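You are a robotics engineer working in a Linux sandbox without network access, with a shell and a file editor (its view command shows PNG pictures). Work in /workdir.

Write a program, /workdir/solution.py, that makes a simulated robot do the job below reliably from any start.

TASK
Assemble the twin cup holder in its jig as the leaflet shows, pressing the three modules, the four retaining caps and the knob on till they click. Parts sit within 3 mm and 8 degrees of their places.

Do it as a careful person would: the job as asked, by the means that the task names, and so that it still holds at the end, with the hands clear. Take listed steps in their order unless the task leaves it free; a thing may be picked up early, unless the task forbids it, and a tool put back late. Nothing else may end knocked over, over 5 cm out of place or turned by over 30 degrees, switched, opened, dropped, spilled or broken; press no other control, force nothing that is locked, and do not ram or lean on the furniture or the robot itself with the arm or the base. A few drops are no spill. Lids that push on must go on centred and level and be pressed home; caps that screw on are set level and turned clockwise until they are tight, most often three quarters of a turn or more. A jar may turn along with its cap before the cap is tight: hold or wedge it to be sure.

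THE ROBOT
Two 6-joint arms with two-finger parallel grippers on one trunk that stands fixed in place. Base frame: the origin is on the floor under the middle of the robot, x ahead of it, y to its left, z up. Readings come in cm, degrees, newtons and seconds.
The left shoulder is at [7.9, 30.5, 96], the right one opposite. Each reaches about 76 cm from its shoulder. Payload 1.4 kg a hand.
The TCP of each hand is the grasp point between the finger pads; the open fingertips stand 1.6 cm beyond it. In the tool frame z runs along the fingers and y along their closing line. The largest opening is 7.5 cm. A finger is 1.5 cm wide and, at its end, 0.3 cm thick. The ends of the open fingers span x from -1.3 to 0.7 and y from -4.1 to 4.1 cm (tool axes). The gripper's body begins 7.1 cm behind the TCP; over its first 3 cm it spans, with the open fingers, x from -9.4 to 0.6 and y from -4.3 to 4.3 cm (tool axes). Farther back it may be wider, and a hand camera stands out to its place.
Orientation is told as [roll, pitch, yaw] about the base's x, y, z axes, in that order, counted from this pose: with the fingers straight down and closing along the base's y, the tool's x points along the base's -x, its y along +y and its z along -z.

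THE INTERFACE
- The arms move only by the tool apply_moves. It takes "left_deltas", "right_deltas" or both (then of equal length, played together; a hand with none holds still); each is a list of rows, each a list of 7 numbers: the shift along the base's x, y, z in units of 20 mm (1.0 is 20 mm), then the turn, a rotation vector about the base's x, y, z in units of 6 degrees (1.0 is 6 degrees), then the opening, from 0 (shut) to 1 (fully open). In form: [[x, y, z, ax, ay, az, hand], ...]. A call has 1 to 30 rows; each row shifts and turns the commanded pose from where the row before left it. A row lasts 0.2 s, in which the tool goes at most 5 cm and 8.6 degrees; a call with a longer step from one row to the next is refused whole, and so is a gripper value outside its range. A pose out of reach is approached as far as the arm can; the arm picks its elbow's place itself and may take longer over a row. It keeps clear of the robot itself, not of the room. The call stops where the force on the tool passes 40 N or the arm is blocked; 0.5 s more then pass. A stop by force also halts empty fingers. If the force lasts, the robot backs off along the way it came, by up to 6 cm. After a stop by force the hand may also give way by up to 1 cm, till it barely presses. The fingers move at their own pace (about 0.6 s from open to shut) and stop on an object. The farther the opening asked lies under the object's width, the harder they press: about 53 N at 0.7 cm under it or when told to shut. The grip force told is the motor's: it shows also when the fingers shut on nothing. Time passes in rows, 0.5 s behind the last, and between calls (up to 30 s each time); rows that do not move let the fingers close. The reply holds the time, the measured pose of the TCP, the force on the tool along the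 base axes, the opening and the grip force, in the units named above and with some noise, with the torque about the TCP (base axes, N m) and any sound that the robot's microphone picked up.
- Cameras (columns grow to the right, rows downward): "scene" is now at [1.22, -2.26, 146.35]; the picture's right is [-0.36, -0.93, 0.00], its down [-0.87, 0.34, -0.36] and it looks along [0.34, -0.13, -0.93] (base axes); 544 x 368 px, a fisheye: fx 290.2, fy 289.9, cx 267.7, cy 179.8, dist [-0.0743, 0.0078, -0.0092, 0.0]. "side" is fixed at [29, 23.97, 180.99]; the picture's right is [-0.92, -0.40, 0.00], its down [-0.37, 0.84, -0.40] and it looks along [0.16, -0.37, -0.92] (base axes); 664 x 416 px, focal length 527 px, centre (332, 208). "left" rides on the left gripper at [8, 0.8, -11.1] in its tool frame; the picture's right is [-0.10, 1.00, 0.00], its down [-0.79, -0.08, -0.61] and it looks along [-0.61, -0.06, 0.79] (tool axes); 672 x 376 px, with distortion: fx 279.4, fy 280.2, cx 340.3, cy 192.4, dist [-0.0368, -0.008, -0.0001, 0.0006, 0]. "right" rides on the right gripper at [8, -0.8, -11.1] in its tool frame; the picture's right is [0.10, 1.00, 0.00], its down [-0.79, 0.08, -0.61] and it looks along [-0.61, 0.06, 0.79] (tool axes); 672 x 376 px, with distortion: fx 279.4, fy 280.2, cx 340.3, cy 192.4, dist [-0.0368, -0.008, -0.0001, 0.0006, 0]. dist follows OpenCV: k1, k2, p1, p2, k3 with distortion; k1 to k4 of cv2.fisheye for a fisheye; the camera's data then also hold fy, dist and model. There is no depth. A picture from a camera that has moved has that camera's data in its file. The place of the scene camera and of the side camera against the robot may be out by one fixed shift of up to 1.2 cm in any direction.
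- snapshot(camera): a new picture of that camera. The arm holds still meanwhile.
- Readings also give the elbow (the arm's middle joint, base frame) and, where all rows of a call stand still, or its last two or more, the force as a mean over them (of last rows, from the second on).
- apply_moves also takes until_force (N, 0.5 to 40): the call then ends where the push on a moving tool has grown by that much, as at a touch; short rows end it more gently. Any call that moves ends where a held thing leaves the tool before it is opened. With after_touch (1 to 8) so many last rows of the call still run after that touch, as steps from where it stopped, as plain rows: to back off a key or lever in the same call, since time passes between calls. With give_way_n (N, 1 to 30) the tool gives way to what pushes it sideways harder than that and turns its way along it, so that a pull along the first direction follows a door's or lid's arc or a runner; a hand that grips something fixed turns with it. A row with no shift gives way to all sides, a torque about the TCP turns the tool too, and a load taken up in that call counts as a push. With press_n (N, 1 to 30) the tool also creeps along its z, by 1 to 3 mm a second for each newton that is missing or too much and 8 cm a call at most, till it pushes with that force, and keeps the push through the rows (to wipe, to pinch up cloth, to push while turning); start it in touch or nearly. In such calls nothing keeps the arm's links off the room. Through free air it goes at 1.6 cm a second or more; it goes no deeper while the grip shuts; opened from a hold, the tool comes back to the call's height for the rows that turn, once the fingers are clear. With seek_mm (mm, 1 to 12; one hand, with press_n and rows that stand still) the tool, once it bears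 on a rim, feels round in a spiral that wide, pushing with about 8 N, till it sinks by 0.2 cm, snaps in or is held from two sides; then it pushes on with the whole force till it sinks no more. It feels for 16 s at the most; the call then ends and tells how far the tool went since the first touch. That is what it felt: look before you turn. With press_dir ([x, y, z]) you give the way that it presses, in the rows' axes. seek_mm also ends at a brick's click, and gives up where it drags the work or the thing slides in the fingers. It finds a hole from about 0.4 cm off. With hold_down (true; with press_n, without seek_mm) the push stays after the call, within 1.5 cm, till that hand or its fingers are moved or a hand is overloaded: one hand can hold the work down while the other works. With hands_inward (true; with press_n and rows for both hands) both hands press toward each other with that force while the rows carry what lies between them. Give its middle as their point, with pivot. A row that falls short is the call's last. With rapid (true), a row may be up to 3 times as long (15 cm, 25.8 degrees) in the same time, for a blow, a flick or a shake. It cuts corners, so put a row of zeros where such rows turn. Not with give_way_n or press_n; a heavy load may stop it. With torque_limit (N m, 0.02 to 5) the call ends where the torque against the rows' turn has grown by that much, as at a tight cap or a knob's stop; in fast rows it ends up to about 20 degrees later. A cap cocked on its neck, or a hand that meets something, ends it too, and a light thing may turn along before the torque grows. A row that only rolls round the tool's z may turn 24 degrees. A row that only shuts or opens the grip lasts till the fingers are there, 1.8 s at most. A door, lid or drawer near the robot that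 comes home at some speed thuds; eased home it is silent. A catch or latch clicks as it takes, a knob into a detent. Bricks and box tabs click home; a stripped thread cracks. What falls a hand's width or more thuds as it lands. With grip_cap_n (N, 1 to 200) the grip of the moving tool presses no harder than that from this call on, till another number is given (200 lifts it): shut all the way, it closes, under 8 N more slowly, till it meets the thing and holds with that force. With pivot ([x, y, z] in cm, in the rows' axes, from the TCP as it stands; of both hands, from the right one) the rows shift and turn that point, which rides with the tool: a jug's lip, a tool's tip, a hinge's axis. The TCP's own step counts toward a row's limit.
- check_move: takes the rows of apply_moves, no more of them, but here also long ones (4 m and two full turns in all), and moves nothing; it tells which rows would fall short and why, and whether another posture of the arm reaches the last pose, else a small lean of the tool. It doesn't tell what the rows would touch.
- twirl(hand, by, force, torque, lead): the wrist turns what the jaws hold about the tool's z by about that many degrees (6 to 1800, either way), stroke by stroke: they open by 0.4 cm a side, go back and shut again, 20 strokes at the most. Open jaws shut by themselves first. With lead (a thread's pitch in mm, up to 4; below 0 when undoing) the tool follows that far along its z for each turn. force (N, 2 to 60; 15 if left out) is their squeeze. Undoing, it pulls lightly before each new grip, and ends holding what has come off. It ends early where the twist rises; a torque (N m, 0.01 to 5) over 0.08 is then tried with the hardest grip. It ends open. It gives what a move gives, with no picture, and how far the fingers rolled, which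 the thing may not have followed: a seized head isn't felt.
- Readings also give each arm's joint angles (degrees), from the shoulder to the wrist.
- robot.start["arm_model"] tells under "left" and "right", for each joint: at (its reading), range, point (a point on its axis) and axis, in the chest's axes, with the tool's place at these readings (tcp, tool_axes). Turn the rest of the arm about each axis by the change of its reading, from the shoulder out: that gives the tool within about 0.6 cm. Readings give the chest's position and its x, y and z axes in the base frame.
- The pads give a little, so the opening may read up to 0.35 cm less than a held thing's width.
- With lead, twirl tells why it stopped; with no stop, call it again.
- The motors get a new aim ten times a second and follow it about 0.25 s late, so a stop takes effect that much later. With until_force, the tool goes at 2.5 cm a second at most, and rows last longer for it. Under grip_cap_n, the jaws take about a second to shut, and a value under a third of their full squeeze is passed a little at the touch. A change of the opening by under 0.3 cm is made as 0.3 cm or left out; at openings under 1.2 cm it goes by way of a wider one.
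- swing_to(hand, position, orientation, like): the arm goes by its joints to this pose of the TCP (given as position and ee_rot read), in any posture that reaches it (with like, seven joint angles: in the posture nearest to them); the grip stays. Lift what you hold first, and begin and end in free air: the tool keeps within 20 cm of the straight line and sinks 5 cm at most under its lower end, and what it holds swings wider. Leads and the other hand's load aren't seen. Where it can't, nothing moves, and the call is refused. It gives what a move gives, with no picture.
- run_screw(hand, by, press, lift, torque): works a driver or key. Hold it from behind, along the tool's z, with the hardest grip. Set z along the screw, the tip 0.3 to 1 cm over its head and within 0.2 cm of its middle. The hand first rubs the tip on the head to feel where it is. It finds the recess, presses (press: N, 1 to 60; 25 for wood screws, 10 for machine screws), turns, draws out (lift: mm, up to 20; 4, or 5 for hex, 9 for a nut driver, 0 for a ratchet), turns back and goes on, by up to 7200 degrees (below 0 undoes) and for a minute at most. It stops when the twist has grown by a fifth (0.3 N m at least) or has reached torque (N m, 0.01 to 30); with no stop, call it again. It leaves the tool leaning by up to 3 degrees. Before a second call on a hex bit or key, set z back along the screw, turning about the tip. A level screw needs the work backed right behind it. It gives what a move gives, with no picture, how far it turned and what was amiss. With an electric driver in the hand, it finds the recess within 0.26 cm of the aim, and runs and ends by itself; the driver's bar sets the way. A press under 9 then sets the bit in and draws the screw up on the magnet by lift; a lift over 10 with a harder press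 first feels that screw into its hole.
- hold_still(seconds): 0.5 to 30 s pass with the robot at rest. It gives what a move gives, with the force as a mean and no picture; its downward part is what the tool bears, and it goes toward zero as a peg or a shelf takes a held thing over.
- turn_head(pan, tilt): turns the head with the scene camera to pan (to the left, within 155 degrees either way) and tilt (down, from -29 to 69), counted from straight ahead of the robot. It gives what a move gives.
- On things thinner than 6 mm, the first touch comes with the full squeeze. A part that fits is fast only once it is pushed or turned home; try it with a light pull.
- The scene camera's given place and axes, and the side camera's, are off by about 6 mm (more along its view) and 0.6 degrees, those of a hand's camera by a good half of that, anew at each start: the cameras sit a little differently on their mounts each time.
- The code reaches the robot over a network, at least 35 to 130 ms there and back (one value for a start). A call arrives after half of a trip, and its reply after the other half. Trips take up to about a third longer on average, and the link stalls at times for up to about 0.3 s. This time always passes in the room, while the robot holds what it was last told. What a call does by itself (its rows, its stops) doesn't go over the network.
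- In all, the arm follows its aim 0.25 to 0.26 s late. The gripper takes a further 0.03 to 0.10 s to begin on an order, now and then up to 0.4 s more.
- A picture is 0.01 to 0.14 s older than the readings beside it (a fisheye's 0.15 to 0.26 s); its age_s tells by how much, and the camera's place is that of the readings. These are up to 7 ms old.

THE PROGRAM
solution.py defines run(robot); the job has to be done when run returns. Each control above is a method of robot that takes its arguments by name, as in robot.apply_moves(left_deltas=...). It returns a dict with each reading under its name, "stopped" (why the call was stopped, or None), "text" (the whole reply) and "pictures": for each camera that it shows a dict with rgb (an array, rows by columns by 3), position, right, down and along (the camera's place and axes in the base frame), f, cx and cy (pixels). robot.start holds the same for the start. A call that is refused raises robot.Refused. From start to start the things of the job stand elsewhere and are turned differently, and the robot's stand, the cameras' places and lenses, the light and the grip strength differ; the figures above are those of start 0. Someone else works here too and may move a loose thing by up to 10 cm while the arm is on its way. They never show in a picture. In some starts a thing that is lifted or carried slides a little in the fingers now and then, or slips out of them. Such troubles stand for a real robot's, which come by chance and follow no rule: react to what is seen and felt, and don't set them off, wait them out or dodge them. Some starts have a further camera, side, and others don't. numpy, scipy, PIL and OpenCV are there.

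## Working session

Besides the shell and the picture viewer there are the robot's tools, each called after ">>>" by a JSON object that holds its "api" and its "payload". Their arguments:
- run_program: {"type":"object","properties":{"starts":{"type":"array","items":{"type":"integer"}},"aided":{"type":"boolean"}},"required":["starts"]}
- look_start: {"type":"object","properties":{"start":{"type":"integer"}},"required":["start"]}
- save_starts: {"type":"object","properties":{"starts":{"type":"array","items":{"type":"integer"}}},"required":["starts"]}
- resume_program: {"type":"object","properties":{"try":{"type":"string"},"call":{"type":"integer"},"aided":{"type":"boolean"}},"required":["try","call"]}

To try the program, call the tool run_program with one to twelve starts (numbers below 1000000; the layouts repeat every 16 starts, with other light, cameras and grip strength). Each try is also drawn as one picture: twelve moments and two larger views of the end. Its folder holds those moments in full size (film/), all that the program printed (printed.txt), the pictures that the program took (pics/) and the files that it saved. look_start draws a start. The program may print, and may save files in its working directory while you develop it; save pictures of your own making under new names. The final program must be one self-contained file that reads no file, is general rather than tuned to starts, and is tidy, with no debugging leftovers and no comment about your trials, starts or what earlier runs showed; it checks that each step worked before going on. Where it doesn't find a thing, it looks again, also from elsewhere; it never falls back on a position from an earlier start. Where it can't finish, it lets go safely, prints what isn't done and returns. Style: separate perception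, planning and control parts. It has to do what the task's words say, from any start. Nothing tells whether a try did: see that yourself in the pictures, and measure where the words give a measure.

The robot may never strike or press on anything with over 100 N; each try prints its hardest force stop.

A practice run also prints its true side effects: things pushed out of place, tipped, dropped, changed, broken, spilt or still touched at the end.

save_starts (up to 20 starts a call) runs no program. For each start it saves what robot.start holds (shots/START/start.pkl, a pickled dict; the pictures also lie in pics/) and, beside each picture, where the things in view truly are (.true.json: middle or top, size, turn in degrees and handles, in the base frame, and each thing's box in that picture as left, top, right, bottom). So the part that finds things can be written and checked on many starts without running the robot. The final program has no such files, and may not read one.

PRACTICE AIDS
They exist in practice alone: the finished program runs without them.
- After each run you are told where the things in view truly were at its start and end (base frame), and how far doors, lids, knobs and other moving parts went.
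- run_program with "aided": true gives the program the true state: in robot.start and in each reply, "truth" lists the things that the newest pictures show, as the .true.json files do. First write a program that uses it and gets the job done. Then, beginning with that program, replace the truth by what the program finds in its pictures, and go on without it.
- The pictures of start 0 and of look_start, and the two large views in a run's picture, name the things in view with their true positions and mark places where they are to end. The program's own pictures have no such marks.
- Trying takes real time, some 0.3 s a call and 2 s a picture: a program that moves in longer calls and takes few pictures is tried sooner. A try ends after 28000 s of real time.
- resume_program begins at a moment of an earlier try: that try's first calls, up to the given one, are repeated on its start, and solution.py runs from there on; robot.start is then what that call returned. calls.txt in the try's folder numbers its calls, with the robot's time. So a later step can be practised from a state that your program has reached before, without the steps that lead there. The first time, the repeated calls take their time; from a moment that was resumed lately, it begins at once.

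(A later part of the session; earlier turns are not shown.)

```bash
cd /workdir/dev; cat src/40_edges.py src/45_search.py src/47_finding.py
```

```text
# ======================================================================================
# Perception: pictures and edge fitting
# ======================================================================================

class Picture:
    """One camera picture with its lens model and the camera's pose in the base frame."""

    def __init__(self, data, where=None):
        self.rgb = np.ascontiguousarray(data["rgb"])
        self.size = np.array(self.rgb.shape[1::-1])
        self.focal = np.array([data["f"], data.get("fy", data["f"])])
        self.middle = np.array([data["cx"], data["cy"]])
        self.lens, self.dist = data.get("model"), data.get("dist")
        told = pose(np.array([data["right"], data["down"], data["along"]]).T, data["position"])
        self.pose = told if where is None else where
        self.tone = self.rgb.astype(np.float32)
        self.covered = np.zeros(self.rgb.shape[:2], np.uint8)

    def _distort(self, flat):
        x, y = flat[..., 0], flat[..., 1]
        r2 = x * x + y * y
        if self.lens == "fisheye":
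            r = np.sqrt(r2) + 1e-9
            t = np.arctan(r)
            return flat * (t * (1 + sum(k * t ** (2 * i + 2) for i, k in enumerate(self.dist))) / r)[..., None]
        if self.lens == "radial":
            k1, k2, p1, p2, k3 = self.dist
            q = np.minimum(r2, 3.5)
            scale = 1 + q * (k1 + q * (k2 + q * k3))
            return np.stack([x * scale + 2 * p1 * x * y + p2 * (r2 + 2 * x * x),
                             y * scale + p1 * (r2 + 2 * y * y) + 2 * p2 * x * y], -1)
        return flat

    def project(self, points):
        local = (points - self.pose[:3, 3]) @ self.pose[:3, :3]
        return self._distort(local[..., :2] / np.maximum(local[..., 2:], 1e-2)) * self.focal + self.middle

    def rays(self, pixels):
        """Directions in the base frame along which the pixels look."""
        wanted = (np.asarray(pixels, float) - self.middle) / self.focal
        flat = wanted.copy()
        for _ in range(30):
            flat += wanted - self._distort(flat)
        return unit(np.concatenate([flat, np.ones_like(flat[..., :1])], -1) @ self.pose[:3, :3].T)

    def at_height(self, pixels, height):
        rays, eye = self.rays(pixels), self.pose[:3, 3]
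        return eye + rays * (height - eye[2]) / np.minimum(rays[..., 2:], -1e-3)

    def shows(self, pixels, border=3):
        """Which pixels lie in the picture and off the robot's own hand."""
        inside = ((pixels > border) & (pixels < self.size - 1 - border)).all(-1)
        index = np.clip(pixels + 0.5, 0, self.size - 1).astype(int)
        return inside & (self.covered[index[..., 1], index[..., 0]] == 0)

    def sample(self, image, pixels, method=cv2.INTER_LINEAR):
        grid = pixels.astype(np.float32).reshape(len(pixels), -1, 2)
        values = cv2.remap(image, grid[..., 0], grid[..., 1], method, borderMode=cv2.BORDER_REPLICATE)
        return values.reshape(pixels.shape[:-1] + image.shape[2:])

    def normals(self, points, tangents):
        """Pixels of edge points, and the unit normals of the edges in the picture."""
        pixels = self.project(points)
        along = unit(self.project(points + 0.01 * tangents) - pixels)
        return pixels, along[..., ::-1] * (1, -1)

    def slopes(self, points, normals):
        """Pixels that each point moves along its normal for each cm along the base axes."""
        pixels = self.project(points)
        return np.stack([((self.project(points + 0.01 * axis) - pixels) * normals).sum(1) / 0.01
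                         for axis in np.eye(3)], 1)

    def cover_hand(self, tool, opening):
        """Marks the pixels that the camera's own gripper hides."""
        body = np.array(list(itertools.product((0.8, -9.0), (-4.5, 4.5), (-6.7, -10.0))))
        for corners in (*on_both_fingers(FINGER_POINT, opening), *on_both_fingers(FINGER_ROOT, opening), body):
            outline = cv2.convexHull(np.int32(np.clip(self.project(carry(tool, corners)), -2000, 2000)))
            cv2.fillConvexPoly(self.covered, outline, 1)
        self.covered = cv2.dilate(self.covered, np.ones((5, 5), np.uint8))

    def shadow_of(self, bodies):
        """The pixels that the (shape, pose) pairs fill, holes and all."""
        filled = np.zeros_like(self.covered)
        for shape, where in bodies:
            for prism in shape.prisms:
                corners = carry(where, prism.vertices())
                ahead = corners[(corners - self.pose[:3, 3]) @ self.pose[:3, 2] > 1]
                if len(ahead):
                    cv2.fillConvexPoly(filled, cv2.convexHull(np.int32(np.clip(self.project(ahead), -2000, 2000))), 1)
        return filled > 0

    def edge_strength(self, pixels, normals, reach):
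        """Offsets along the normals, how fast tone and colour change there, and the brightness there."""
        offsets = np.arange(-reach - 1, reach + 1.01, 0.5)
        line = pixels[:, None] + offsets[:, None] * normals[:, None]
        along = (normals[:, ::-1] * (1, -1))[:, None]
        profile = sum(self.sample(self.tone, line + k * along, cv2.INTER_CUBIC) for k in (-1, 0, 1)) / 3
        slope = (profile[:, 4:] - profile[:, :-4]) / 2
        grey = slope.mean(2)
        change = np.sqrt(grey ** 2 + 2 * ((slope - grey[..., None]) ** 2).mean(2))
        return offsets[2:-2], change, profile[:, 2:-2].mean(2) + 25

    def find_edges(self, pixels, normals, reach):
        """For each point the offset of the likeliest edge along its normal, and that edge's strength."""
        offsets, change, level = self.edge_strength(pixels, normals, reach)
        peaks = np.zeros_like(change)
        inner = change[:, 1:-1]
        peaks[:, 1:-1] = inner / level[:, 1:-1] * ((inner > change[:, :-2]) & (inner >= change[:, 2:]))
        best = (np.sqrt(peaks) * np.exp(-(offsets / reach) ** 2)).argmax(1).clip(1, len(offsets) - 2)
        row = np.arange(len(pixels))
        before, peak, after = (change[row, best + k] for k in (-1, 0, 1))
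        fine = 0.25 * (before - after) / np.minimum(before - 2 * peak + after, -1e-9)
        return offsets[best] + np.clip(fine, -0.5, 0.5), peaks[row, best]


@dataclass
class Fit:
    pose: np.ndarray
    support: float = 0.0        # share of the edges in view that the picture bears out
    count: int = 0              # edge points in view
    information: np.ndarray = None


EDGE_FLOOR = 0.018


def edges_in_view(picture, shape, where, others=()):
    """Indices of the shape's edge points that neither it nor the other (shape, pose) pairs hide."""
    eye = picture.pose[:3, 3]
    index = shape.seen_edges(carry(inverse(where), eye))
    index = index[picture.shows(picture.project(carry(where, shape.points[index])))]
    for other, there in others:
        into = inverse(there)
        index = index[~other.hides(carry(into @ where, shape.points[index]), carry(into, eye))]
    return index


def spread(shifts, turns, axes=None):
    """Information matrix of a pose known to these deviations, along the given axes."""
    root = np.diag(1 / np.r_[np.broadcast_to(shifts, 3), np.broadcast_to(turns, 3)])
    if axes is not None:
        root = root @ np.kron(np.eye(2), axes.T)
    return root.T @ root


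def robust_step(slopes, offsets, trust, reach, prior, strayed):
    """The step that best explains the offsets that agree with each other, and its information matrix."""
    step = np.zeros(6)
    for width in (1.0, 0.5, 0.3, 0.2, 0.2):
        weights = trust / (1 + ((offsets - slopes @ step) / (width * reach)) ** 2)
        information = slopes.T @ (slopes * weights[:, None])
        step = np.linalg.solve(information + prior, slopes.T @ (weights * offsets) - prior @ strayed)
    return step, information


def fit_edges(picture, shape, start, prior, others=(), reaches=(6, 4, 3, 2, 2), expected=None):
    """Pose at which the shape's edges best match the picture; prior holds it to the expected pose."""
    expected = start if expected is None else expected
    now, index = start, ()
    for count, reach in enumerate(reaches):
        if count in (0, 2):
            index = edges_in_view(picture, shape, now, others)
        if len(index) < 8:
            return Fit(start)
        points = carry(now, shape.points[index])
        pixels, normals = picture.normals(points, shape.tangents[index] @ now[:3, :3].T)
        offsets, strength = picture.find_edges(pixels, normals, reach)
        by_point = picture.slopes(points, normals)
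        slopes = np.c_[by_point, np.cross(points - now[:3, 3], by_point) * DEG]
        trust = np.clip(strength / EDGE_FLOOR - 0.6, 0, 2) / 2 / (0.5 + 0.1 * reach) ** 2
        step, information = robust_step(slopes, offsets, trust, reach, prior, gap(now, expected))
        now = nudge(now, step)
    borne_out = (np.abs(offsets - slopes @ step) < 0.7) & (strength > EDGE_FLOOR)
    return Fit(now, borne_out.mean(), len(index), information)


# ======================================================================================
# Perception: searching for outlines
# ======================================================================================

class PlanView:
    """A picture as seen from straight above on a level plane, and the edges in it."""

    def __init__(self, picture, low, high, height, cell):
        self.low, self.cell = np.asarray(low, float), cell
        xs, ys = (np.arange(a, b, cell) for a, b in zip(low, high))
        self.points = np.stack(np.broadcast_arrays(xs[None], ys[:, None], height), -1)
        self.pixels = picture.project(self.points)
        self.valid = picture.shows(self.pixels, 1).astype(np.float32)
        self.grey = picture.sample(picture.tone, self.pixels).mean(2)

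    def edge_field(self, blur, full=0.04):
        """Each cell's edge as a vector at twice its angle, of length one at full contrast."""
        tone = cv2.GaussianBlur(np.log(self.grey + 25), (0, 0), blur)
        across, down = (cv2.Sobel(tone, -1, *order) * (blur / 8) for order in ((1, 0), (0, 1)))
        square = across ** 2 + down ** 2
        scale = self.valid / (square + full ** 2)
        return (across ** 2 - down ** 2) * scale, 2 * across * down * scale

    def match(self, field, points, tangents):
        """How well the edges bear out an outline whose origin lies at each cell, from -1 to 1."""
        half = int(np.abs(points[:, :2]).max() / self.cell) + 2
        cells = np.rint(points[:, :2] / self.cell).astype(int) + half
        angle = 2 * np.arctan2(tangents[:, 0], -tangents[:, 1])
        sums = []
        for image, weights in zip((*field, self.valid), (np.cos(angle), np.sin(angle), 1.0)):
            kernel = np.zeros((2 * half + 1,) * 2, np.float32)
            np.add.at(kernel, (cells[:, 1], cells[:, 0]), weights)
            sums.append(cv2.filter2D(image, -1, kernel, borderType=cv2.BORDER_CONSTANT))
        return (sums[0] + sums[1]) / np.maximum(sums[2], 0.6 * len(points))

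    def peaks(self, score, floor, apart, most):
        """The cells of the highest separate peaks."""
        size = 2 * int(apart / self.cell) + 1
        rows, columns = np.nonzero((score == cv2.dilate(score, np.ones((size, size), np.uint8))) & (score > floor))
        order = np.argsort(-score[rows, columns])[:most]
        return list(zip(rows[order], columns[order]))


def search_outline(picture, shape, low, high, levels, yaws, cell, most=3):
    """The likeliest level poses of a shape, by the rims of its top face, with that face at one of the levels."""
    top = shape.prisms[0].high
    rim = (np.abs(shape.points[:, 2] - top) < 1e-3)
    found = []
    for level in levels:
        view = PlanView(picture, low, high, level, cell)
        field = view.edge_field(1.3)
        for yaw in yaws:
            turned = rot(2, yaw)
            score = view.match(field, shape.points[rim] @ turned.T, shape.tangents[rim] @ turned.T)
            found += [(score[k], pose(turned, view.points[k] - top * Z_AXIS)) for k in view.peaks(score, 0, 3, 1)]
    found.sort(key=lambda item: -item[0])
    return found[:most]


def fit_housing(picture, expected, doubt, hiders=()):
    """The housing's pose in a picture whose camera is known to about doubt (cm, at the housing)."""
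    prior = spread(2 * doubt + 0.2, 3 * doubt + 0.5)
    best = fit_edges(picture, HOUSING, expected, prior, hiders) if doubt < 0.6 else Fit(expected)
    if best.support < 0.6:
        reach = 14 + 2 * doubt
        levels = expected[2, 3] + np.array([0, -0.8, 0.8]) * doubt
        yaws = heading(expected) + np.linspace(-3, 3, 5) * min(doubt, 3)
        for _, start in search_outline(picture, HOUSING, expected[:2, 3] - reach, expected[:2, 3] + reach,
                                       levels, yaws, 0.25):
            fit = fit_edges(picture, HOUSING, start, prior, hiders, (10, 8, 6, 4, 3, 2, 2))
            if norm(gap(fit.pose, expected)[:3]) < 2 + 4 * doubt:
                best = max(best, fit, key=lambda f: f.support)
    return best


def discover_housing(picture):
    """The housing's fit in a picture, wherever it stands before the robot, or None.

    The bezel has the same outline, but its size in the picture shows that it lies lower.
    """
    starts = []
    for _, start in search_outline(picture, HOUSING, (25, -55), (80, 40), HOUSING_TOP + np.array([-2, 0, 2]),
                                   np.arange(-118, -61, 4), 0.3, 20):
        if all(norm(start[:2, 3] - other[:2, 3]) > 5 for other in starts):
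            starts.append(start)
    reaches = (10, 8, 6, 4, 3, 2, 2) if picture.pose[2, 3] < 125 else (3, 2, 2, 2)
    fits = [fit_edges(picture, HOUSING, start, spread(3, 5), (), reaches) for start in starts[:3]]
    return max((fit for fit in fits if fit.support > 0.8 and fit.count > 200 and abs(fit.pose[2, 3] - HOUSING_TOP) < 2.8),
               key=lambda fit: fit.support, default=None)


def agreed_housing(fits):
    """The housing's pose from its fits by camera; those that don't ride on a hand are placed best."""
    best = max(fits.values(), key=lambda fit: fit.support).pose
    rows = np.array([(*fit.pose[:2, 3], heading(fit.pose), 1 if camera in HANDS else 4) for camera, fit in fits.items()
                     if norm(fit.pose[:2, 3] - best[:2, 3]) < 8])
    x, y, yaw = np.average(rows[:, :3], 0, rows[:, 3])
    return pose(rot(2, yaw), (x, y, HOUSING_TOP))


def fit_camera_mount(picture, mount, opening):
    """The camera's pose in the tool frame, from the outlines of the dark fingers against what lies behind."""
    pieces = [(a + (b - a) * t, unit(b - a), outward) for line, outward in ((FINGER_FRONT, 1), (FINGER_BACK, -1))
              for a, b in zip(line, line[1:]) for t in (0.125, 0.375, 0.625, 0.875)]
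    points, tangents, outward = (np.array(column) for column in zip(*pieces))
    points = on_both_fingers(points, opening).reshape(-1, 3)
    tangents, outward = on_both_fingers(tangents, 0).reshape(-1, 3), np.r_[outward, -outward]
    prior, now, grey = spread(0.3, 0.25), mount, picture.tone.mean(2)
    for reach in (16, 10, 6, 3, 2, 2):
< truncated lines 286-309 >
...OLOURS = ["plain", "dark", *HUES]


def colour_map(picture):
    """Each pixel's index in COLOURS, judged against the light table."""
    tone = cv2.GaussianBlur(picture.tone, (0, 0), 0.7)
    few = tone[::4, ::4].reshape(-1, 3)
    grey = few.mean(1)
    white = np.median(few[(np.ptp(few, axis=1) < 0.35 * grey) & (grey >= np.median(grey))], 0)
    hue, saturation, value = cv2.split(cv2.cvtColor(tone * (white.mean() / white), cv2.COLOR_RGB2HSV))
    around = cv2.morphologyEx(cv2.resize(value, None, fx=0.25, fy=0.25, interpolation=cv2.INTER_AREA),
                              cv2.MORPH_CLOSE, np.ones((25, 25), np.uint8))
    colours = (value < 0.52 * cv2.resize(around, value.shape[::-1])).astype(np.uint8)
    for name, (low, high, vivid, chroma) in HUES.items():
        colours[(saturation > vivid) & (saturation * value > chroma) & (hue > low) & (hue < high)] = COLOURS.index(name)
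    return colours


@dataclass(eq=False)
class Sighting:
    kind: Kind
    fit: Fit
    score: float
    distance: float
    margin: float = 1.0     # by how much it beats the best unlike pose

    @property
    def middle(self):
        return carry(self.fit.pose, self.kind.shape.centre)

    def depth_doubt(self, eye):
        """The likely error of its place, as a vector along the line of sight: its size tells little of its distance."""
        return unit(self.middle - eye) * self.distance ** 2 / (650 * self.kind.shape.radius)

    def on_table(self, eye):
        """Its pose at rest on the table, brought there along the line of sight as far as that is in doubt."""
        doubt, drop = self.depth_doubt(eye), settled(self.kind, self.fit.pose)[2, 3] - self.fit.pose[2, 3]
        return settled(self.kind, shift(*doubt * doubt[2] * drop / (doubt[2] ** 2 + 0.05 ** 2)) @ self.fit.pose)


class Finder:
    """Finds parts in one picture. Hiders are (shape, pose) pairs that may stand in the way."""

    def __init__(self, picture, hiders=()):
        self.picture, self.hiders, self.colours = picture, list(hiders), colour_map(picture)

    @property
    def eye(self):
        return self.picture.pose[:3, 3]

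    def _skin_in_view(self, shape, poses):
        """For a stack of poses: the pixels of the skin points, the area each shows, and the colour there."""
        points = carry(poses, shape.skin)
        toward = self.eye - points
        depth = -toward @ self.picture.pose[:3, 2]
        facing = np.maximum((shape.skin_normals @ np.swapaxes(poses[..., :3, :3], -1, -2) * toward).sum(-1), 0)
        area = facing * (shape.prisms[0].spacing * self.picture.focal[0]) ** 2 / np.maximum(depth, 1) ** 3
        pixels = self.picture.project(points)
        index = np.clip(pixels + 0.5, 0, self.picture.size - 1).astype(int)
        return pixels, area * self.picture.shows(pixels, 1), self.colours[index[..., 1], index[..., 0]]

    @staticmethod
    def _agreement(shape, area, seen):
        """The share of the main colour's area that shows it, and a bonus or malus for the other colours."""
        main = shape.prisms[0].colour
        shares = []
        for colour in dict.fromkeys(p.colour for p in shape.prisms):
            own = area * (shape.colours == colour)
            right = seen == COLOURS.index(colour) if colour in (main, "blue", "dark") else seen != COLOURS.index(main)
            if colour == main == "plain":
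                right = seen <= 1
            shares.append(((own * right).sum(-1) / np.maximum(own.sum(-1), 1e-6), own.sum(-1) / (area.sum(-1) + 1e-6)))
        return shares[0][0], sum((share - 0.7) * np.minimum(12 * part, 0.5) for share, part in shares[1:])

    def _in_the_way(self, shape, where):
        return [(other, there) for other, there in self.hiders
                if segment_gap(there[:3, 3], self.eye, where[:3, 3]) < other.radius + shape.radius + 1]

    def _bare_skin(self, shape, where):
        """As _skin_in_view for one pose, but without what the body itself or others hide."""
        pixels, area, seen = self._skin_in_view(shape, where)
        for other, there in [(shape, where), *self._in_the_way(shape, where)]:
            facing, into = np.flatnonzero(area > 0), inverse(there)
            area[facing[other.hides(carry(into @ where, shape.skin[facing]), carry(into, self.eye))]] = 0
        return pixels, area, seen

    def sees(self, kind, where):
        """Whether most of a part at that pose would be in view."""
        shape = kind.shape
        if not self.picture.shows(self.picture.project(carry(where, shape.centre)), 0) and not kind.flat:
            return False
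        in_view = edges_in_view(self.picture, shape, where, self._in_the_way(shape, where))
        return len(in_view) > 0.6 * len(shape.seen_edges(carry(inverse(where), self.eye)))

    def judge(self, kind, start, prior, reach=0.3, expected=None):
        """Fits the part from a pose that is off by about reach, and scores it by its edges and colours (0 to 1)."""
        shape = kind.shape
        distance = norm(carry(start, shape.centre) - self.eye)
        first = np.clip(reach * self.picture.focal[0] / distance, 3, 12)
        reaches = (*np.rint(np.geomspace(first, 2, 3 + int(first > 5) + int(first > 8))), 2)
        fit = fit_edges(self.picture, shape, start, prior, self._in_the_way(shape, start), reaches, expected)
        share, bonus = self._agreement(shape, *self._bare_skin(shape, fit.pose)[1:])
        in_view = min(1.0, fit.count / (0.6 * len(shape.seen_edges(carry(inverse(fit.pose), self.eye))) + 1))
        return Sighting(kind, fit, (fit.support * share + 0.5 * bonus) * in_view, distance)

    def top_mark(self, kind, where):
        """How many pixels speak for a module's top being where that pose has it, less those against.

        The top is told by a shaft that stands out, or by a patch that is bluer than the body.
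        """
        picture, shape = self.picture, kind.shape
        if kind.height > shape.prisms[0].high + 0.1:
            index = edges_in_view(picture, shape, where, self._in_the_way(shape, where))
            index = index[shape.points[index, 2] > shape.prisms[0].high + 0.1]
            if not len(index):
                return 0.0
            pixels, normals = picture.normals(carry(where, shape.points[index]), shape.tangents[index] @ where[:3, :3].T)
            offsets, strength = picture.find_edges(pixels, normals, 2)
            return 2 * (((np.abs(offsets) < 1.2) & (strength > EDGE_FLOOR)) - 0.5).sum()
        pixels, area, _ = self._bare_skin(shape, where)
        tone = picture.sample(picture.tone, pixels) + 10
        blueness = (tone[:, 2] - tone[:, 0]) / tone.sum(1)
        body, patch = area * (shape.colours == kind.colour), area * (shape.colours != kind.colour)
        excess = patch @ blueness / (patch.sum() + 1e-6) - body @ blueness / (body.sum() + 1e-6)
        return patch.sum() * np.clip(excess / 0.015 - 1, -0.4, 1.5)

    def hollow(self, kind, where):
        """Whether the upper end of a round part shows a hole."""
        end = kind.height * (where[2, 2] > 0)
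        middle, rim = (self.picture.sample(self.picture.tone, self.picture.project(
            carry(where, np.c_[circle(radius, step=30), np.full(12, end)]))).mean() for radius in (0.15, 0.65))
        return middle < 0.75 * rim

    def on_table(self, kind, starts, doubt=0.25, reach=0.4):
        """The best fit among poses on the table, with its margin over those that lie another way."""
        prior = spread((1, 1, doubt), (0.7, 0.7, 12))
        found = [self.judge(kind, start, prior, reach) for start in starts]
        for sighting in found:
            up = sighting.fit.pose[2, 2]
            if not kind.folds and not kind.flat and abs(up) > 0.7 and self.hollow(kind, sighting.fit.pose) == (up > 0):
                sighting.score *= 0.5
        found.sort(key=lambda s: -s.score)
        best = found[0]
        if kind.module:
            both = [best, self.judge(kind, end_for_end(kind, best.fit.pose), prior, 0.1)]
            lead = self.top_mark(kind, both[0].fit.pose) - self.top_mark(kind, both[1].fit.pose)
            both[int(lead < 0)].score, both[int(lead < 0)].margin = max(s.score for s in both), abs(lead) / 50
            return both[int(lead < 0)]
        unlike = [s for s in found if turn_between(kind, s.fit.pose, best.fit.pose) > 25]
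        best.margin = best.score - unlike[0].score if unlike else 1.0
        return best

    def _poses_for_blob(self, kind, pixels, rests, most=6):
        """The poses on the table at which the part best covers a blob of its colour."""
        shape, centre, poses = kind.shape, pixels.mean(0), []
        main = shape.colours == kind.colour
        for rest in rests:
            height = carry(kind.rests[rest], shape.centre)[2]
            place = self.picture.at_height(centre, height)
            stack = kind.lying(rest, kind.yaws(rest, 15.0), place)
            shown, area, _ = self._skin_in_view(shape, stack)
            middles = (shown * (area * main)[..., None]).sum(1) / ((area * main).sum(1, keepdims=True) + 1e-6)
            stack[:, :3, 3] += place - self.picture.at_height(middles, height)
            poses.append(stack)
        poses = np.concatenate(poses)
        _, area, seen = self._skin_in_view(shape, poses)
        share, bonus = self._agreement(shape, area, seen)
        size = (area * main).sum(1)
        scores = share * size / np.maximum(size + len(pixels) - share * size, size) + 0.5 * bonus
        chosen = []
        for k in np.argsort(-scores):
            if len(chosen) < most and scores[k] > 0.35 and all(turn_between(kind, poses[k], c) > 25 for c in chosen):
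                chosen.append(poses[k])
        return chosen

    def _by_colour(self, kind, low, high, rests):
        mask = (self.colours == COLOURS.index(kind.colour)) & (self.picture.covered == 0)
        if kind.colour == "dark":
            mask &= ~self.picture.shadow_of(self.hiders)
        _, labels, stats, centres = cv2.connectedComponentsWithStats(
            cv2.morphologyEx(mask.astype(np.uint8), cv2.MORPH_OPEN, np.ones((2, 2), np.uint8), anchor=(0, 0)))
        places = self.picture.at_height(centres, TABLE_Z + 1.2)
        depth = (places - self.eye) @ self.picture.pose[:3, 2]
        usual = len(kind.shape.skin) / 4 * (kind.shape.prisms[0].spacing * self.picture.focal[0]) ** 2
        sizes = stats[:, cv2.CC_STAT_AREA] / (usual * norm(places - self.eye, axis=1) / depth ** 3)
        for k in np.flatnonzero((places[:, :2] > low).all(1) & (places[:, :2] < high).all(1)
                                & (sizes > 0.25) & (sizes < 3.5)):
            pixels = np.argwhere(labels == k)[:, ::-1].astype(float)
            pieces = [pixels]
            if sizes[k] > 1.2 and len(kind.places) > 1:
                along = (pixels - pixels.mean(0)) @ np.linalg.svd(pixels - pixels.mean(0), False)[2][0]
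                pieces += [pixels[along < 0], pixels[along >= 0]]
            yield from filter(None, (self._poses_for_blob(kind, piece, rests) for piece in pieces))

    def _by_outline(self, kind, low, high):
        shape = kind.shape
        top = shape.prisms[0].high
        rim = np.abs(shape.points[:, 2] - top) < 1e-3
        margin = shape.radius + 0.5
        view = PlanView(self.picture, low - margin, high + margin, TABLE_Z + top, 0.12 * shape.radius ** 0.45)
        field = view.edge_field(1.2, 0.012 if kind.colour == "plain" else 0.04)
        yaws = np.arange(0, 180, 15 if shape.radius < 6 else 5) if kind.folds else [0]
        scores = np.array([view.match(field, shape.points[rim] @ rot(2, yaw).T, shape.tangents[rim] @ rot(2, yaw).T)
                           for yaw in yaws])
        inside = ((view.points[..., :2] > low) & (view.points[..., :2] < high)).all(-1)
        floor, apart = (0.3, 1.2) if shape.radius < 2 else (0.2, 3)
        for cell in view.peaks(scores.max(0) * inside, floor, apart, 2 * len(kind.places) + 1):
            # The rim that matched may be the upper or the lower one.
            yaw, level = yaws[scores[:, cell[0], cell[1]].argmax()], TABLE_Z + shape.prisms[0].bevel
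            places = [view.points[cell], self.picture.at_height(view.pixels[cell], level)]
            yield [kind.lying(0, yaw + half, place) for place in places for half in ((0, 180) if kind.folds == 1 else (0,))]

    def shows(self, kind, place, reach):
        """Whether the picture shows a place on the table, with enough of the kind's colour within reach of it."""
        pixels = self.picture.project(np.c_[np.vstack([circle(r, place[:2], 10) for r in np.arange(0.3, reach, 0.4)]),
                                            np.full(36 * len(np.arange(0.3, reach, 0.4)), TABLE_Z + 0.8)])
        columns, rows = pixels[self.picture.shows(pixels)].astype(int).T
        return (self.colours[rows, columns] == COLOURS.index(kind.colour)).sum() > kind.shape.radius ** 2

    def find(self, kind, place, reach, tumbled=False):
        """Sightings of a kind on the table, within reach of a place; tumbled ones may lie any way."""
        low, high = place[:2] - reach, place[:2] + reach
        if kind.colour == "plain" or kind.flat:
            candidates = self._by_outline(kind, low, high) if self.shows(kind, place, 1.2 * reach + 2) else []
        else:
            usual = [0, 1] if kind.module else [0]
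            candidates = self._by_colour(kind, low, high, range(len(kind.rests)) if tumbled else usual)
        found = []
        for sighting in sorted((self.on_table(kind, starts) for starts in candidates), key=lambda s: -s.score):
            if sighting.score > 0.3 and all(norm(sighting.middle - s.middle) > 1.3 for s in found):
                found.append(sighting)
        return found


def segment_gap(point, start, end):
    along = np.clip((point - start) @ (end - start) / ((end - start) @ (end - start)), 0, 1)
    return norm(start + along * (end - start) - point)


def settled(kind, where, level=TABLE_Z):
    """The pose in which a part that nearly rests on a level surface truly does."""
    if kind.folds or abs(where[2, 2]) > 0.7:
        down = where[:3, np.abs(where[2, :3]).argmax()]
    else:
        down = unit(np.cross(where[:3, 2], np.cross(where[:3, 2], Z_AXIS)))
    swing = np.cross(down * -np.sign(down[2]), -Z_AXIS)
    axes = turn(unit(swing) * np.arcsin(norm(swing)) / DEG) @ where[:3, :3]
    upright = pose(axes, carry(where, kind.shape.centre) - axes @ kind.shape.centre)
    return lifted(upright, level - carry(upright, kind.shape.vertices)[:, 2].min())


def end_for_end(kind, where):
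    """The pose in which a module's body fills the same space the other way up."""
    axis = int(abs(where[2, 1]) > abs(where[2, 0]))
    return where @ shift(z=kind.shape.prisms[0].high) @ pose(rot(axis, 180))


def turn_between(kind, a, b):
    """The angle between two poses of a part, its symmetry allowed for."""
    traces = np.einsum("sij,ij->s", a[:3, :3] @ kind.symmetries[:, :3, :3], b[:3, :3])
    return np.arccos(np.clip((traces.max() - 1) / 2, -1, 1)) / DEG
```

```bash
cd /workdir/dev; tail -n 22 src/45_search.py; head -n 14 src/47_finding.py; cat src/50_calibration.py src/55_world.py src/57_watch.py src/58_survey.py
```

```text
              for a, b in zip(line, line[1:]) for t in (0.125, 0.375, 0.625, 0.875)]
    points, tangents, outward = (np.array(column) for column in zip(*pieces))
    points = on_both_fingers(points, opening).reshape(-1, 3)
    tangents, outward = on_both_fingers(tangents, 0).reshape(-1, 3), np.r_[outward, -outward]
    prior, now, grey = spread(0.3, 0.25), mount, picture.tone.mean(2)
    for reach in (16, 10, 6, 3, 2, 2):
        picture.pose = now
        pixels, normals = picture.normals(points, tangents)
        normals *= np.sign(((picture.project(points + 0.01 * outward[:, None] * Y_AXIS) - pixels) * normals)
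                           .sum(1, keepdims=True))
        offsets = np.arange(-reach - 1, reach + 1.01, 0.25)
        profile = picture.sample(grey, pixels[:, None] + offsets[:, None] * normals[:, None], cv2.INTER_CUBIC)
        rise, offsets = profile[:, 8:] - profile[:, :-8], offsets[4:-4]
        best = (rise * np.exp(-0.5 * (offsets / reach) ** 2)).argmax(1)
        by_point = -picture.slopes(points, normals)
        slopes = np.c_[by_point, np.cross(points - now[:3, 3], by_point) * DEG]
        trust = (rise.max(1) > 12) / 0.5 ** 2
        step, information = robust_step(slopes, offsets[best], trust, reach, prior, gap(now, mount))
        now = nudge(now, step)
    return Fit(now, np.mean((np.abs(offsets[best] - slopes @ step) < 0.7) & (trust > 0)), len(points), information)


# ======================================================================================
# Perception: finding the parts
# ======================================================================================

# For each colour its span of hues, its least saturation and its least chroma.
HUES = {"orange": (5, 36, 0.33, 20), "yellow": (40, 68, 0.33, 16), "green": (100, 170, 0.22, 8),
        "blue": (190, 240, 0.33, 22)}
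COLOURS = ["plain", "dark", *HUES]


def colour_map(picture):
    """Each pixel's index in COLOURS, judged against the light table."""
    tone = cv2.GaussianBlur(picture.tone, (0, 0), 0.7)
    few = tone[::4, ::4].reshape(-1, 3)
# ======================================================================================
# Perception: where the hand truly is
# ======================================================================================

class Calibration:
    """How one arm's true joints and camera differ from its readings, learned from known things in view.

    The values are a shift of the arm's base, a step of the camera on its mount, and for each joint
    an offset, the play toward its last motion, the sag under load and the play toward that load.
    """

    USUAL = np.r_[np.zeros(15), -0.18, -0.07, -0.03, -0.02, -0.08, -0.05, 0, 0.09, 0, 0.35, 0.2, 0, 0, 0, 0, 0.02, 0.05, 0]
    DOUBT = np.r_[3, 3, 0.2, np.full(6, np.inf), 2, 1.5, 1.5, 4, 3, 3, np.full(6, 0.05),
                  0.01, 0.04, 0.1, 0.2, 0.2, 0.2, 0.01, 0.01, 0.01, 0.05, 0.05, 0.05]
    SCATTER = np.diag([0.04, 0.04, 0.04, 0.12, 0.12, 0.12]) ** 2

    def __init__(self, hand, mount):
        self.hand, self.mount = hand, mount.pose
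        self.values, self.views = self.USUAL.copy(), []
        self.local = np.eye(4)      # a last correction, good near the posture of the latest view
        unsure = np.linalg.inv(mount.information + spread(0.3, 0.25)) + np.linalg.inv(spread(0.05, 0.1))
        self.prior = np.diag(self.DOUBT ** -2.0)
        self.prior[3:9, 3:9] = np.linalg.inv(unsure)

    def _traits(self, q, trend):
        load = weight_torques(self.hand, q)
        return np.stack([np.ones_like(load), trend + 0 * load, load, np.tanh(load / 0.05)], -2)

    def _tool(self, values, q, traits):
        return shift(*values[:3]) @ forward(self.hand, q + (values[9:].reshape(4, 6) * traits).sum(-2))

    def tool(self, q, trend):
        """The tool's true pose at these readings, the joints having last moved with that trend."""
        return self.local @ self._tool(self.values, q, self._traits(q, trend))

    def camera(self):
        """The camera's true pose in the tool frame."""
        return nudge(self.mount, self.values[3:9])

    def rough_readings(self, tool):
        return backward(self.hand, shift(*-self.values[:3]) @ tool) - self.values[9:15]

    def rough_tools(self, q):
        return shift(*self.values[:3]) @ forward(self.hand, q + self.values[9:15])

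    def readings(self, tool, trend=0.0):
        """The joint readings at which the tool truly has that pose, or comes nearest to it."""
        true = backward(self.hand, shift(*-self.values[:3]) @ inverse(self.local) @ tool, least_bend=10.0)
        return true - (self.values[9:].reshape(4, 6) * self._traits(true - self.values[9:15], trend)).sum(-2)

    def learn(self, q, trend, picture, fit, truth, unsure=0.0):
        """Takes in that a thing fitted in the picture truly has a pose (known but for the covariance unsure)."""
        camera = truth @ inverse(fit.pose) @ picture.pose
        to_camera = lever(camera[:3, 3] - truth[:3, 3])
        variance = np.linalg.inv(fit.information + spread(50, 100)) + unsure
        weight = np.linalg.cholesky(np.linalg.inv(to_camera @ variance @ to_camera.T + self.SCATTER)).T
        self.views.append((q, self._traits(q, trend), camera, weight))
        self.views = self.views[:15] + self.views[15:][-60:]
        qs, traits, cameras, weights = (np.array(column) for column in zip(*self.views))

        def misfit(values):
            errors = gap(self._tool(values, qs, traits) @ nudge(self.mount, values[3:9]), cameras)
            return (weights @ errors[..., None])[..., 0]

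        errors = misfit(self.values)
        slopes = np.stack([misfit(self.values + step) - errors for step in np.eye(len(self.values)) * 0.01], -1) * 100
        trust = np.ones(len(qs))
        for _ in range(4):
            weighted = (slopes * trust[:, None, None]).reshape(-1, len(self.values))
            step = -np.linalg.solve(weighted.T @ slopes.reshape(weighted.shape) + self.prior,
                                    weighted.T @ errors.ravel() + self.prior @ (self.values - self.USUAL))
            trust = 1 / (1 + ((errors + slopes @ step) ** 2).sum(1) / 25)
        self.values, self.local = self.values + step, np.eye(4)
        seen = self.tool(q, trend) @ self.camera() @ inverse(camera) @ truth
        known = np.linalg.inv(variance)
        left = np.linalg.solve(known + spread(0.2, 0.2), known @ gap(seen, truth))
        self.local = truth @ inverse(nudge(truth, left))


# ======================================================================================
# Perception: what is known of the job
# ======================================================================================

@dataclass(eq=False)
class Part:
    kind: Kind
    pose: np.ndarray
    certainty: float = 0.0  # how sure it is which way round it lies, from 0 to 1
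    place: int = None       # the index of its place in the housing, once it is there

    @property
    def middle(self):
        return carry(self.pose, self.kind.shape.centre)


class World:
    """The housing's pose and the parts found so far."""

    def __init__(self, housing):
        self.housing, self.parts = housing, []

    def bodies(self, without=None):
        return [(HOUSING, self.housing)] + [(p.kind.shape, p.pose) for p in self.parts if p is not without]

    def fitted(self, without=None):
        """The parts in the housing that may hide some of its top face."""
        return [(p.kind.shape, p.pose) for p in self.parts
                if p.place is not None and p is not without and p.kind.name != "mat"]

    def fixed(self):
        return [(HOUSING, self.housing), *self.fitted()]

    def cover(self, without=None):
        """The bezel, once it is fitted."""
        return next((p for p in self.parts if p.kind.name == "bezel" and p.place is not None and p is not without), None)

    def top_level(self):
        return self.cover().pose[2, 3] + self.cover().kind.height if self.cover() else HOUSING_TOP

    def loose(self, kind=None):
        return [p for p in self.parts if p.place is None and kind in (None, p.kind)]

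    def room(self, points):
        """How far points lie within this job's stretch of the bench, as seen from above."""
        x, y, _ = carry(inverse(self.housing), points).T
        outside = [np.max([x0 - x, x - x1, y0 - y, y - y1], 0) for x0, x1, y0, y1, _ in FURNITURE]
        return np.min([y - BENCH_FRONT, BENCH_BACK - y, *outside], 0)

    def missing(self, kind):
        return len(kind.places) - sum(part.kind is kind for part in self.parts)

    def free_places(self, kind):
        taken = {p.place for p in self.parts if p.kind is kind}
        return [k for k in range(len(kind.places)) if k not in taken]


# ======================================================================================
# Perception: looking with a hand's camera
# ======================================================================================

@dataclass
class Hold:
    """A part in a hand, and its pose in the tool frame."""
    arm: "Arm"
    part: Part
    pose: np.ndarray
    width: float

    @property
    def now(self):
        return self.arm.tool @ self.pose

    @property
    def firm(self):
        return not self.arm.grip and self.arm.width > 0.5 * self.width


def most_like(kind, found, expected):
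    """Of the poses that are alike for the part, the one nearest to the expected pose."""
    if not kind.folds:
        swing = np.cross(expected[:3, 2], found[:3, 2])
        return pose(turn(unit(swing) * np.arctan2(norm(swing), expected[:3, 2] @ found[:3, 2]) / DEG)
                    @ expected[:3, :3], found[:3, 3]) if expected[:3, 2] @ found[:3, 2] > -0.9 else found
    alike = found @ kind.symmetries
    return alike[np.einsum("sij,ij->s", alike[:, :3, :3], expected[:3, :3]).argmax()]


class Watcher:
    """Keeps the world, the holds and the calibrations in step with what the hands' cameras show."""

    def __init__(self, world):
        self.world = world

    def anchor(self, arm, picture, hiders=(), without=None, doubt=0.3):
        """Places the arm and its picture against the housing, or against the bezel once that covers it."""
        world = self.world
        cover = world.cover(without)
        hiders = list(hiders) + [body for body in world.fitted(without) if body[0] is not KINDS["bezel"].shape]
        shape, truth = (cover.kind.shape, cover.pose) if cover else (HOUSING, world.housing)
        if len(edges_in_view(picture, shape, truth)) < 150:
            return False
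        fit = fit_edges(picture, shape, truth, spread(0.6, 1.0), hiders) if cover else fit_housing(
            picture, truth, doubt, hiders)
        log('  anchor', dump('anchor', picture, ('bezel' if cover else 'H', fit.pose)), fit.support, fit.count, gap(fit.pose, truth))  #dbg
        if fit.support < (0.45 if cover else 0.65) or fit.count < 100:
            return False
        arm.calibration.learn(arm.q, arm.trend, picture, fit, truth)
        arm.place(picture)
        return True

    def in_hand(self, hold, picture, loose=1.0, hiders=()):
        """Refines a hold. One view tells little of the depth, so that is kept as it was."""
        tool, kind = hold.arm.tool, hold.part.kind
        turns = (2, 3, 2) if kind.flat else (0.15, 0.15, 0.15)
        pinch = carry(tool, PAD)
        about_pinch = lever(pinch - hold.now[:3, 3])
        prior = spread(np.array([0.15, 0.03, 0.15]) * loose, np.array(turns) * loose, tool[:3, :3])
        ray = np.r_[unit(pinch - picture.pose[:3, 3]), 0, 0, 0]
        prior = about_pinch.T @ (prior + np.outer(ray, ray) / 0.02 ** 2) @ about_pinch
        sighting = Finder(picture, hiders).judge(kind, hold.now, prior, (0.4 if kind.flat else 0.25) * max(loose, 1))
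        found = inverse(tool) @ most_like(kind, sighting.fit.pose, hold.now)
        log('  held', dump('held', picture, (kind.name, sighting.fit.pose)), sighting.score, sighting.fit.support, sighting.fit.count, gap(found, hold.pose))  #dbg
        if sighting.fit.support > 0.35:
            hold.pose = found
        return sighting

    def over_housing(self, hold, loose=0.5):
        """Looks at the held part and the housing together."""
        picture = hold.arm.look()
        anchored = self.anchor(hold.arm, picture, [(hold.part.kind.shape, hold.now)], hold.part)
        self.in_hand(hold, picture, loose, [(HOUSING, self.world.housing)])
        return anchored

    def resting(self, hold, level):
        """Settles how far from the camera a held part is, while it rests on a surface of that level."""
        if self.over_housing(hold):
            ray = unit(hold.now[:3, 3] - carry(hold.arm.tool, hold.arm.calibration.camera()[:3, 3]))
            along = (level - hold.now[2, 3]) / min(ray[2], -0.25)
            log('  resting', along, ray[2])  #dbg
            if abs(along) < 1.2:
                hold.pose = inverse(hold.arm.tool) @ shift(*ray * along) @ hold.now

    @staticmethod
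    def _believe(part, sighting, picture):
        """Takes in a sighting of a loose part. A module is turned end for end only on the stronger evidence."""
        kind, where = part.kind, sighting.on_table(picture.pose[:3, 3])
        if kind.module:
            opposed = where[:3, 2] @ part.pose[:3, 2] < -0.5
            lead = part.certainty + sighting.margin * (-1 if opposed else 1)
            where = end_for_end(kind, where) if opposed and lead > 0 else where
            part.certainty = min(abs(lead), 1.0)
        part.pose = settled(kind, most_like(kind, where, part.pose))

    @staticmethod
    def _ground(arm, picture, sighting):
        """Corrects the arm's height by a part that is seen to rest on the table."""
        before, doubt = picture.pose, np.r_[sighting.depth_doubt(picture.pose[:3, 3]), 0, 0, 0]
        unsure = np.diag([3, 3, 0.03, 20, 20, 20]) ** 2 + np.outer(doubt, doubt)
        arm.calibration.learn(arm.q, arm.trend, picture, sighting.fit, settled(sighting.kind, sighting.fit.pose), unsure)
        arm.place(picture)
        sighting.fit.pose = picture.pose @ inverse(before) @ sighting.fit.pose

    def locate(self, arm, part):
        """Finds a loose part anew near where it should lie, and its neighbours with it."""
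        world, kind, picture = self.world, part.kind, arm.look()
        anchored = self.anchor(arm, picture, [(p.kind.shape, p.pose) for p in world.loose()])
        finder, others = Finder(picture, world.bodies(part)), [p for p in world.parts if p is not part]
        found = [finder.on_table(kind, [part.pose]), *finder.find(kind, part.middle, 3.0)]
        if max(s.score for s in found) < 0.7:
            found += finder.find(kind, part.middle, 4.0, tumbled=True)
        best = max((s for s in found if not any(overlap(kind, s.fit.pose, p) for p in others)),
                   key=lambda s: s.score, default=None)
        if best: log('  locate', kind.name, dump('locate', picture, (kind.name, best.fit.pose)), 'A' * anchored, best.score, best.margin, part.certainty, gap(most_like(kind, best.fit.pose, part.pose), part.pose))  #dbg
        if best is None or best.score < 0.5:
            return False
        if not anchored:
            self._ground(arm, picture, best)
        drift = shift(*best.middle - part.middle)
        self._believe(part, best, picture)
        for other in world.loose():
            if other is not part and norm(other.middle - part.middle) < 9 + other.kind.shape.radius:
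                finder.hiders = world.bodies(other)
                sighting = finder.on_table(other.kind, [other.pose, drift @ other.pose], reach=0.6)
                if sighting.score > 0.65 and norm(sighting.middle - other.middle) < 2:
                    self._believe(other, sighting, picture)
        return True

    def in_place(self, arm, part, place):
        """The sighting of a part in the housing, and its step from its place."""
        picture, kind = arm.look(), part.kind
        self.anchor(arm, picture, [(kind.shape, part.pose)], part)
        goal = most_like(kind, self.world.housing @ kind.places[place], part.pose)
        finder = Finder(picture, [(HOUSING, self.world.housing), *self.world.fitted(part)])
        prior = spread((0.15, 0.15, 0.5), (2, 2, 3)) if kind.flat else spread((0.04, 0.04, 0.5), 1.0)
        best = max((finder.judge(kind, lifted(goal, height), prior, 0.2)
                    for height in np.arange(0, min(kind.entry, 1.7) + 0.1, 0.4)), key=lambda s: s.fit.support)
        step = gap(most_like(kind, best.fit.pose, goal), goal)
        log('  placed', dump('placed', picture, (kind.name, best.fit.pose)), best.score, best.fit.support, best.fit.count, step)  #dbg
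        return best, step


# ======================================================================================
# Perception: the survey of the bench
# ======================================================================================

def overlap(kind, where, part):
    """Whether a part of that kind, at that pose, would lie within a known part or be that part itself."""
    if kind is part.kind and norm(carry(where, kind.shape.centre) - part.middle) < 2.0:
        return True
    points = carry(inverse(part.pose) @ where, kind.shape.skin - 0.1 * kind.shape.skin_normals)
    return (part.kind.shape.distance(points) < 0.15).mean() > 0.2


class Survey:
    """Finds loose parts in several pictures, each taken of one spot of the bench."""

    REACH = 11.5

    def __init__(self, world):
        self.world, self.views = world, []

    def add(self, picture, spot):
        self.views.append((Finder(picture, self.world.fixed()), spot))

    def _merit(self, sighting):
        """How well the best placed pictures bear out a sighting."""
        kind, scores = sighting.kind, [sighting.score]
        near = sorted((finder for finder, _ in self.views), key=lambda finder: norm(finder.eye - sighting.middle))
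        for finder in near:
            if len(scores) < 4 and finder.sees(kind, sighting.fit.pose):
                scores.append(finder.judge(kind, sighting.fit.pose, spread((1, 1, 0.2), (0.5, 0.5, 5)), 0.8).score)
        return np.mean(sorted(scores)[-3:]) * (0.85 + 0.05 * min(len(scores), 3))

    def candidates(self, kind, tumbled=False):
        """The separate sightings of a kind that other pictures bear out, the best first."""
        sightings = [s for finder, spot in self.views for s in finder.find(kind, spot, self.REACH, tumbled)
                     if self.world.room(s.middle) > -1.5]
        sightings.sort(key=lambda s: s.distance / 150 - s.score - 0.2 * min(s.margin, 0.3))
        separate = []
        for sighting in sightings:
            if all(norm(sighting.middle - s.middle) > 1.0 + 0.5 * kind.shape.radius for s in separate):
                separate.append(sighting)
        for sighting in separate:
            sighting.score = self._merit(sighting)
        return sorted(separate, key=lambda s: -s.score)

    def complete(self, kind, tumbled=False, floor=0.4):
        """Adds the missing parts of a kind to the world, as far as the pictures show them."""
        world = self.world
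        if world.missing(kind):
            for sighting in self.candidates(kind, tumbled):
                log('  cand', kind.name, sighting.score, sighting.margin, carry(inverse(world.housing), sighting.middle), any(overlap(kind, sighting.fit.pose, part) for part in world.parts))  #dbg
                if world.missing(kind) and sighting.score > floor and not any(
                        overlap(kind, sighting.fit.pose, part) for part in world.parts):
                    world.parts.append(Part(kind, settled(kind, sighting.fit.pose), min(sighting.margin, 0.3)))
        return not world.missing(kind)
```

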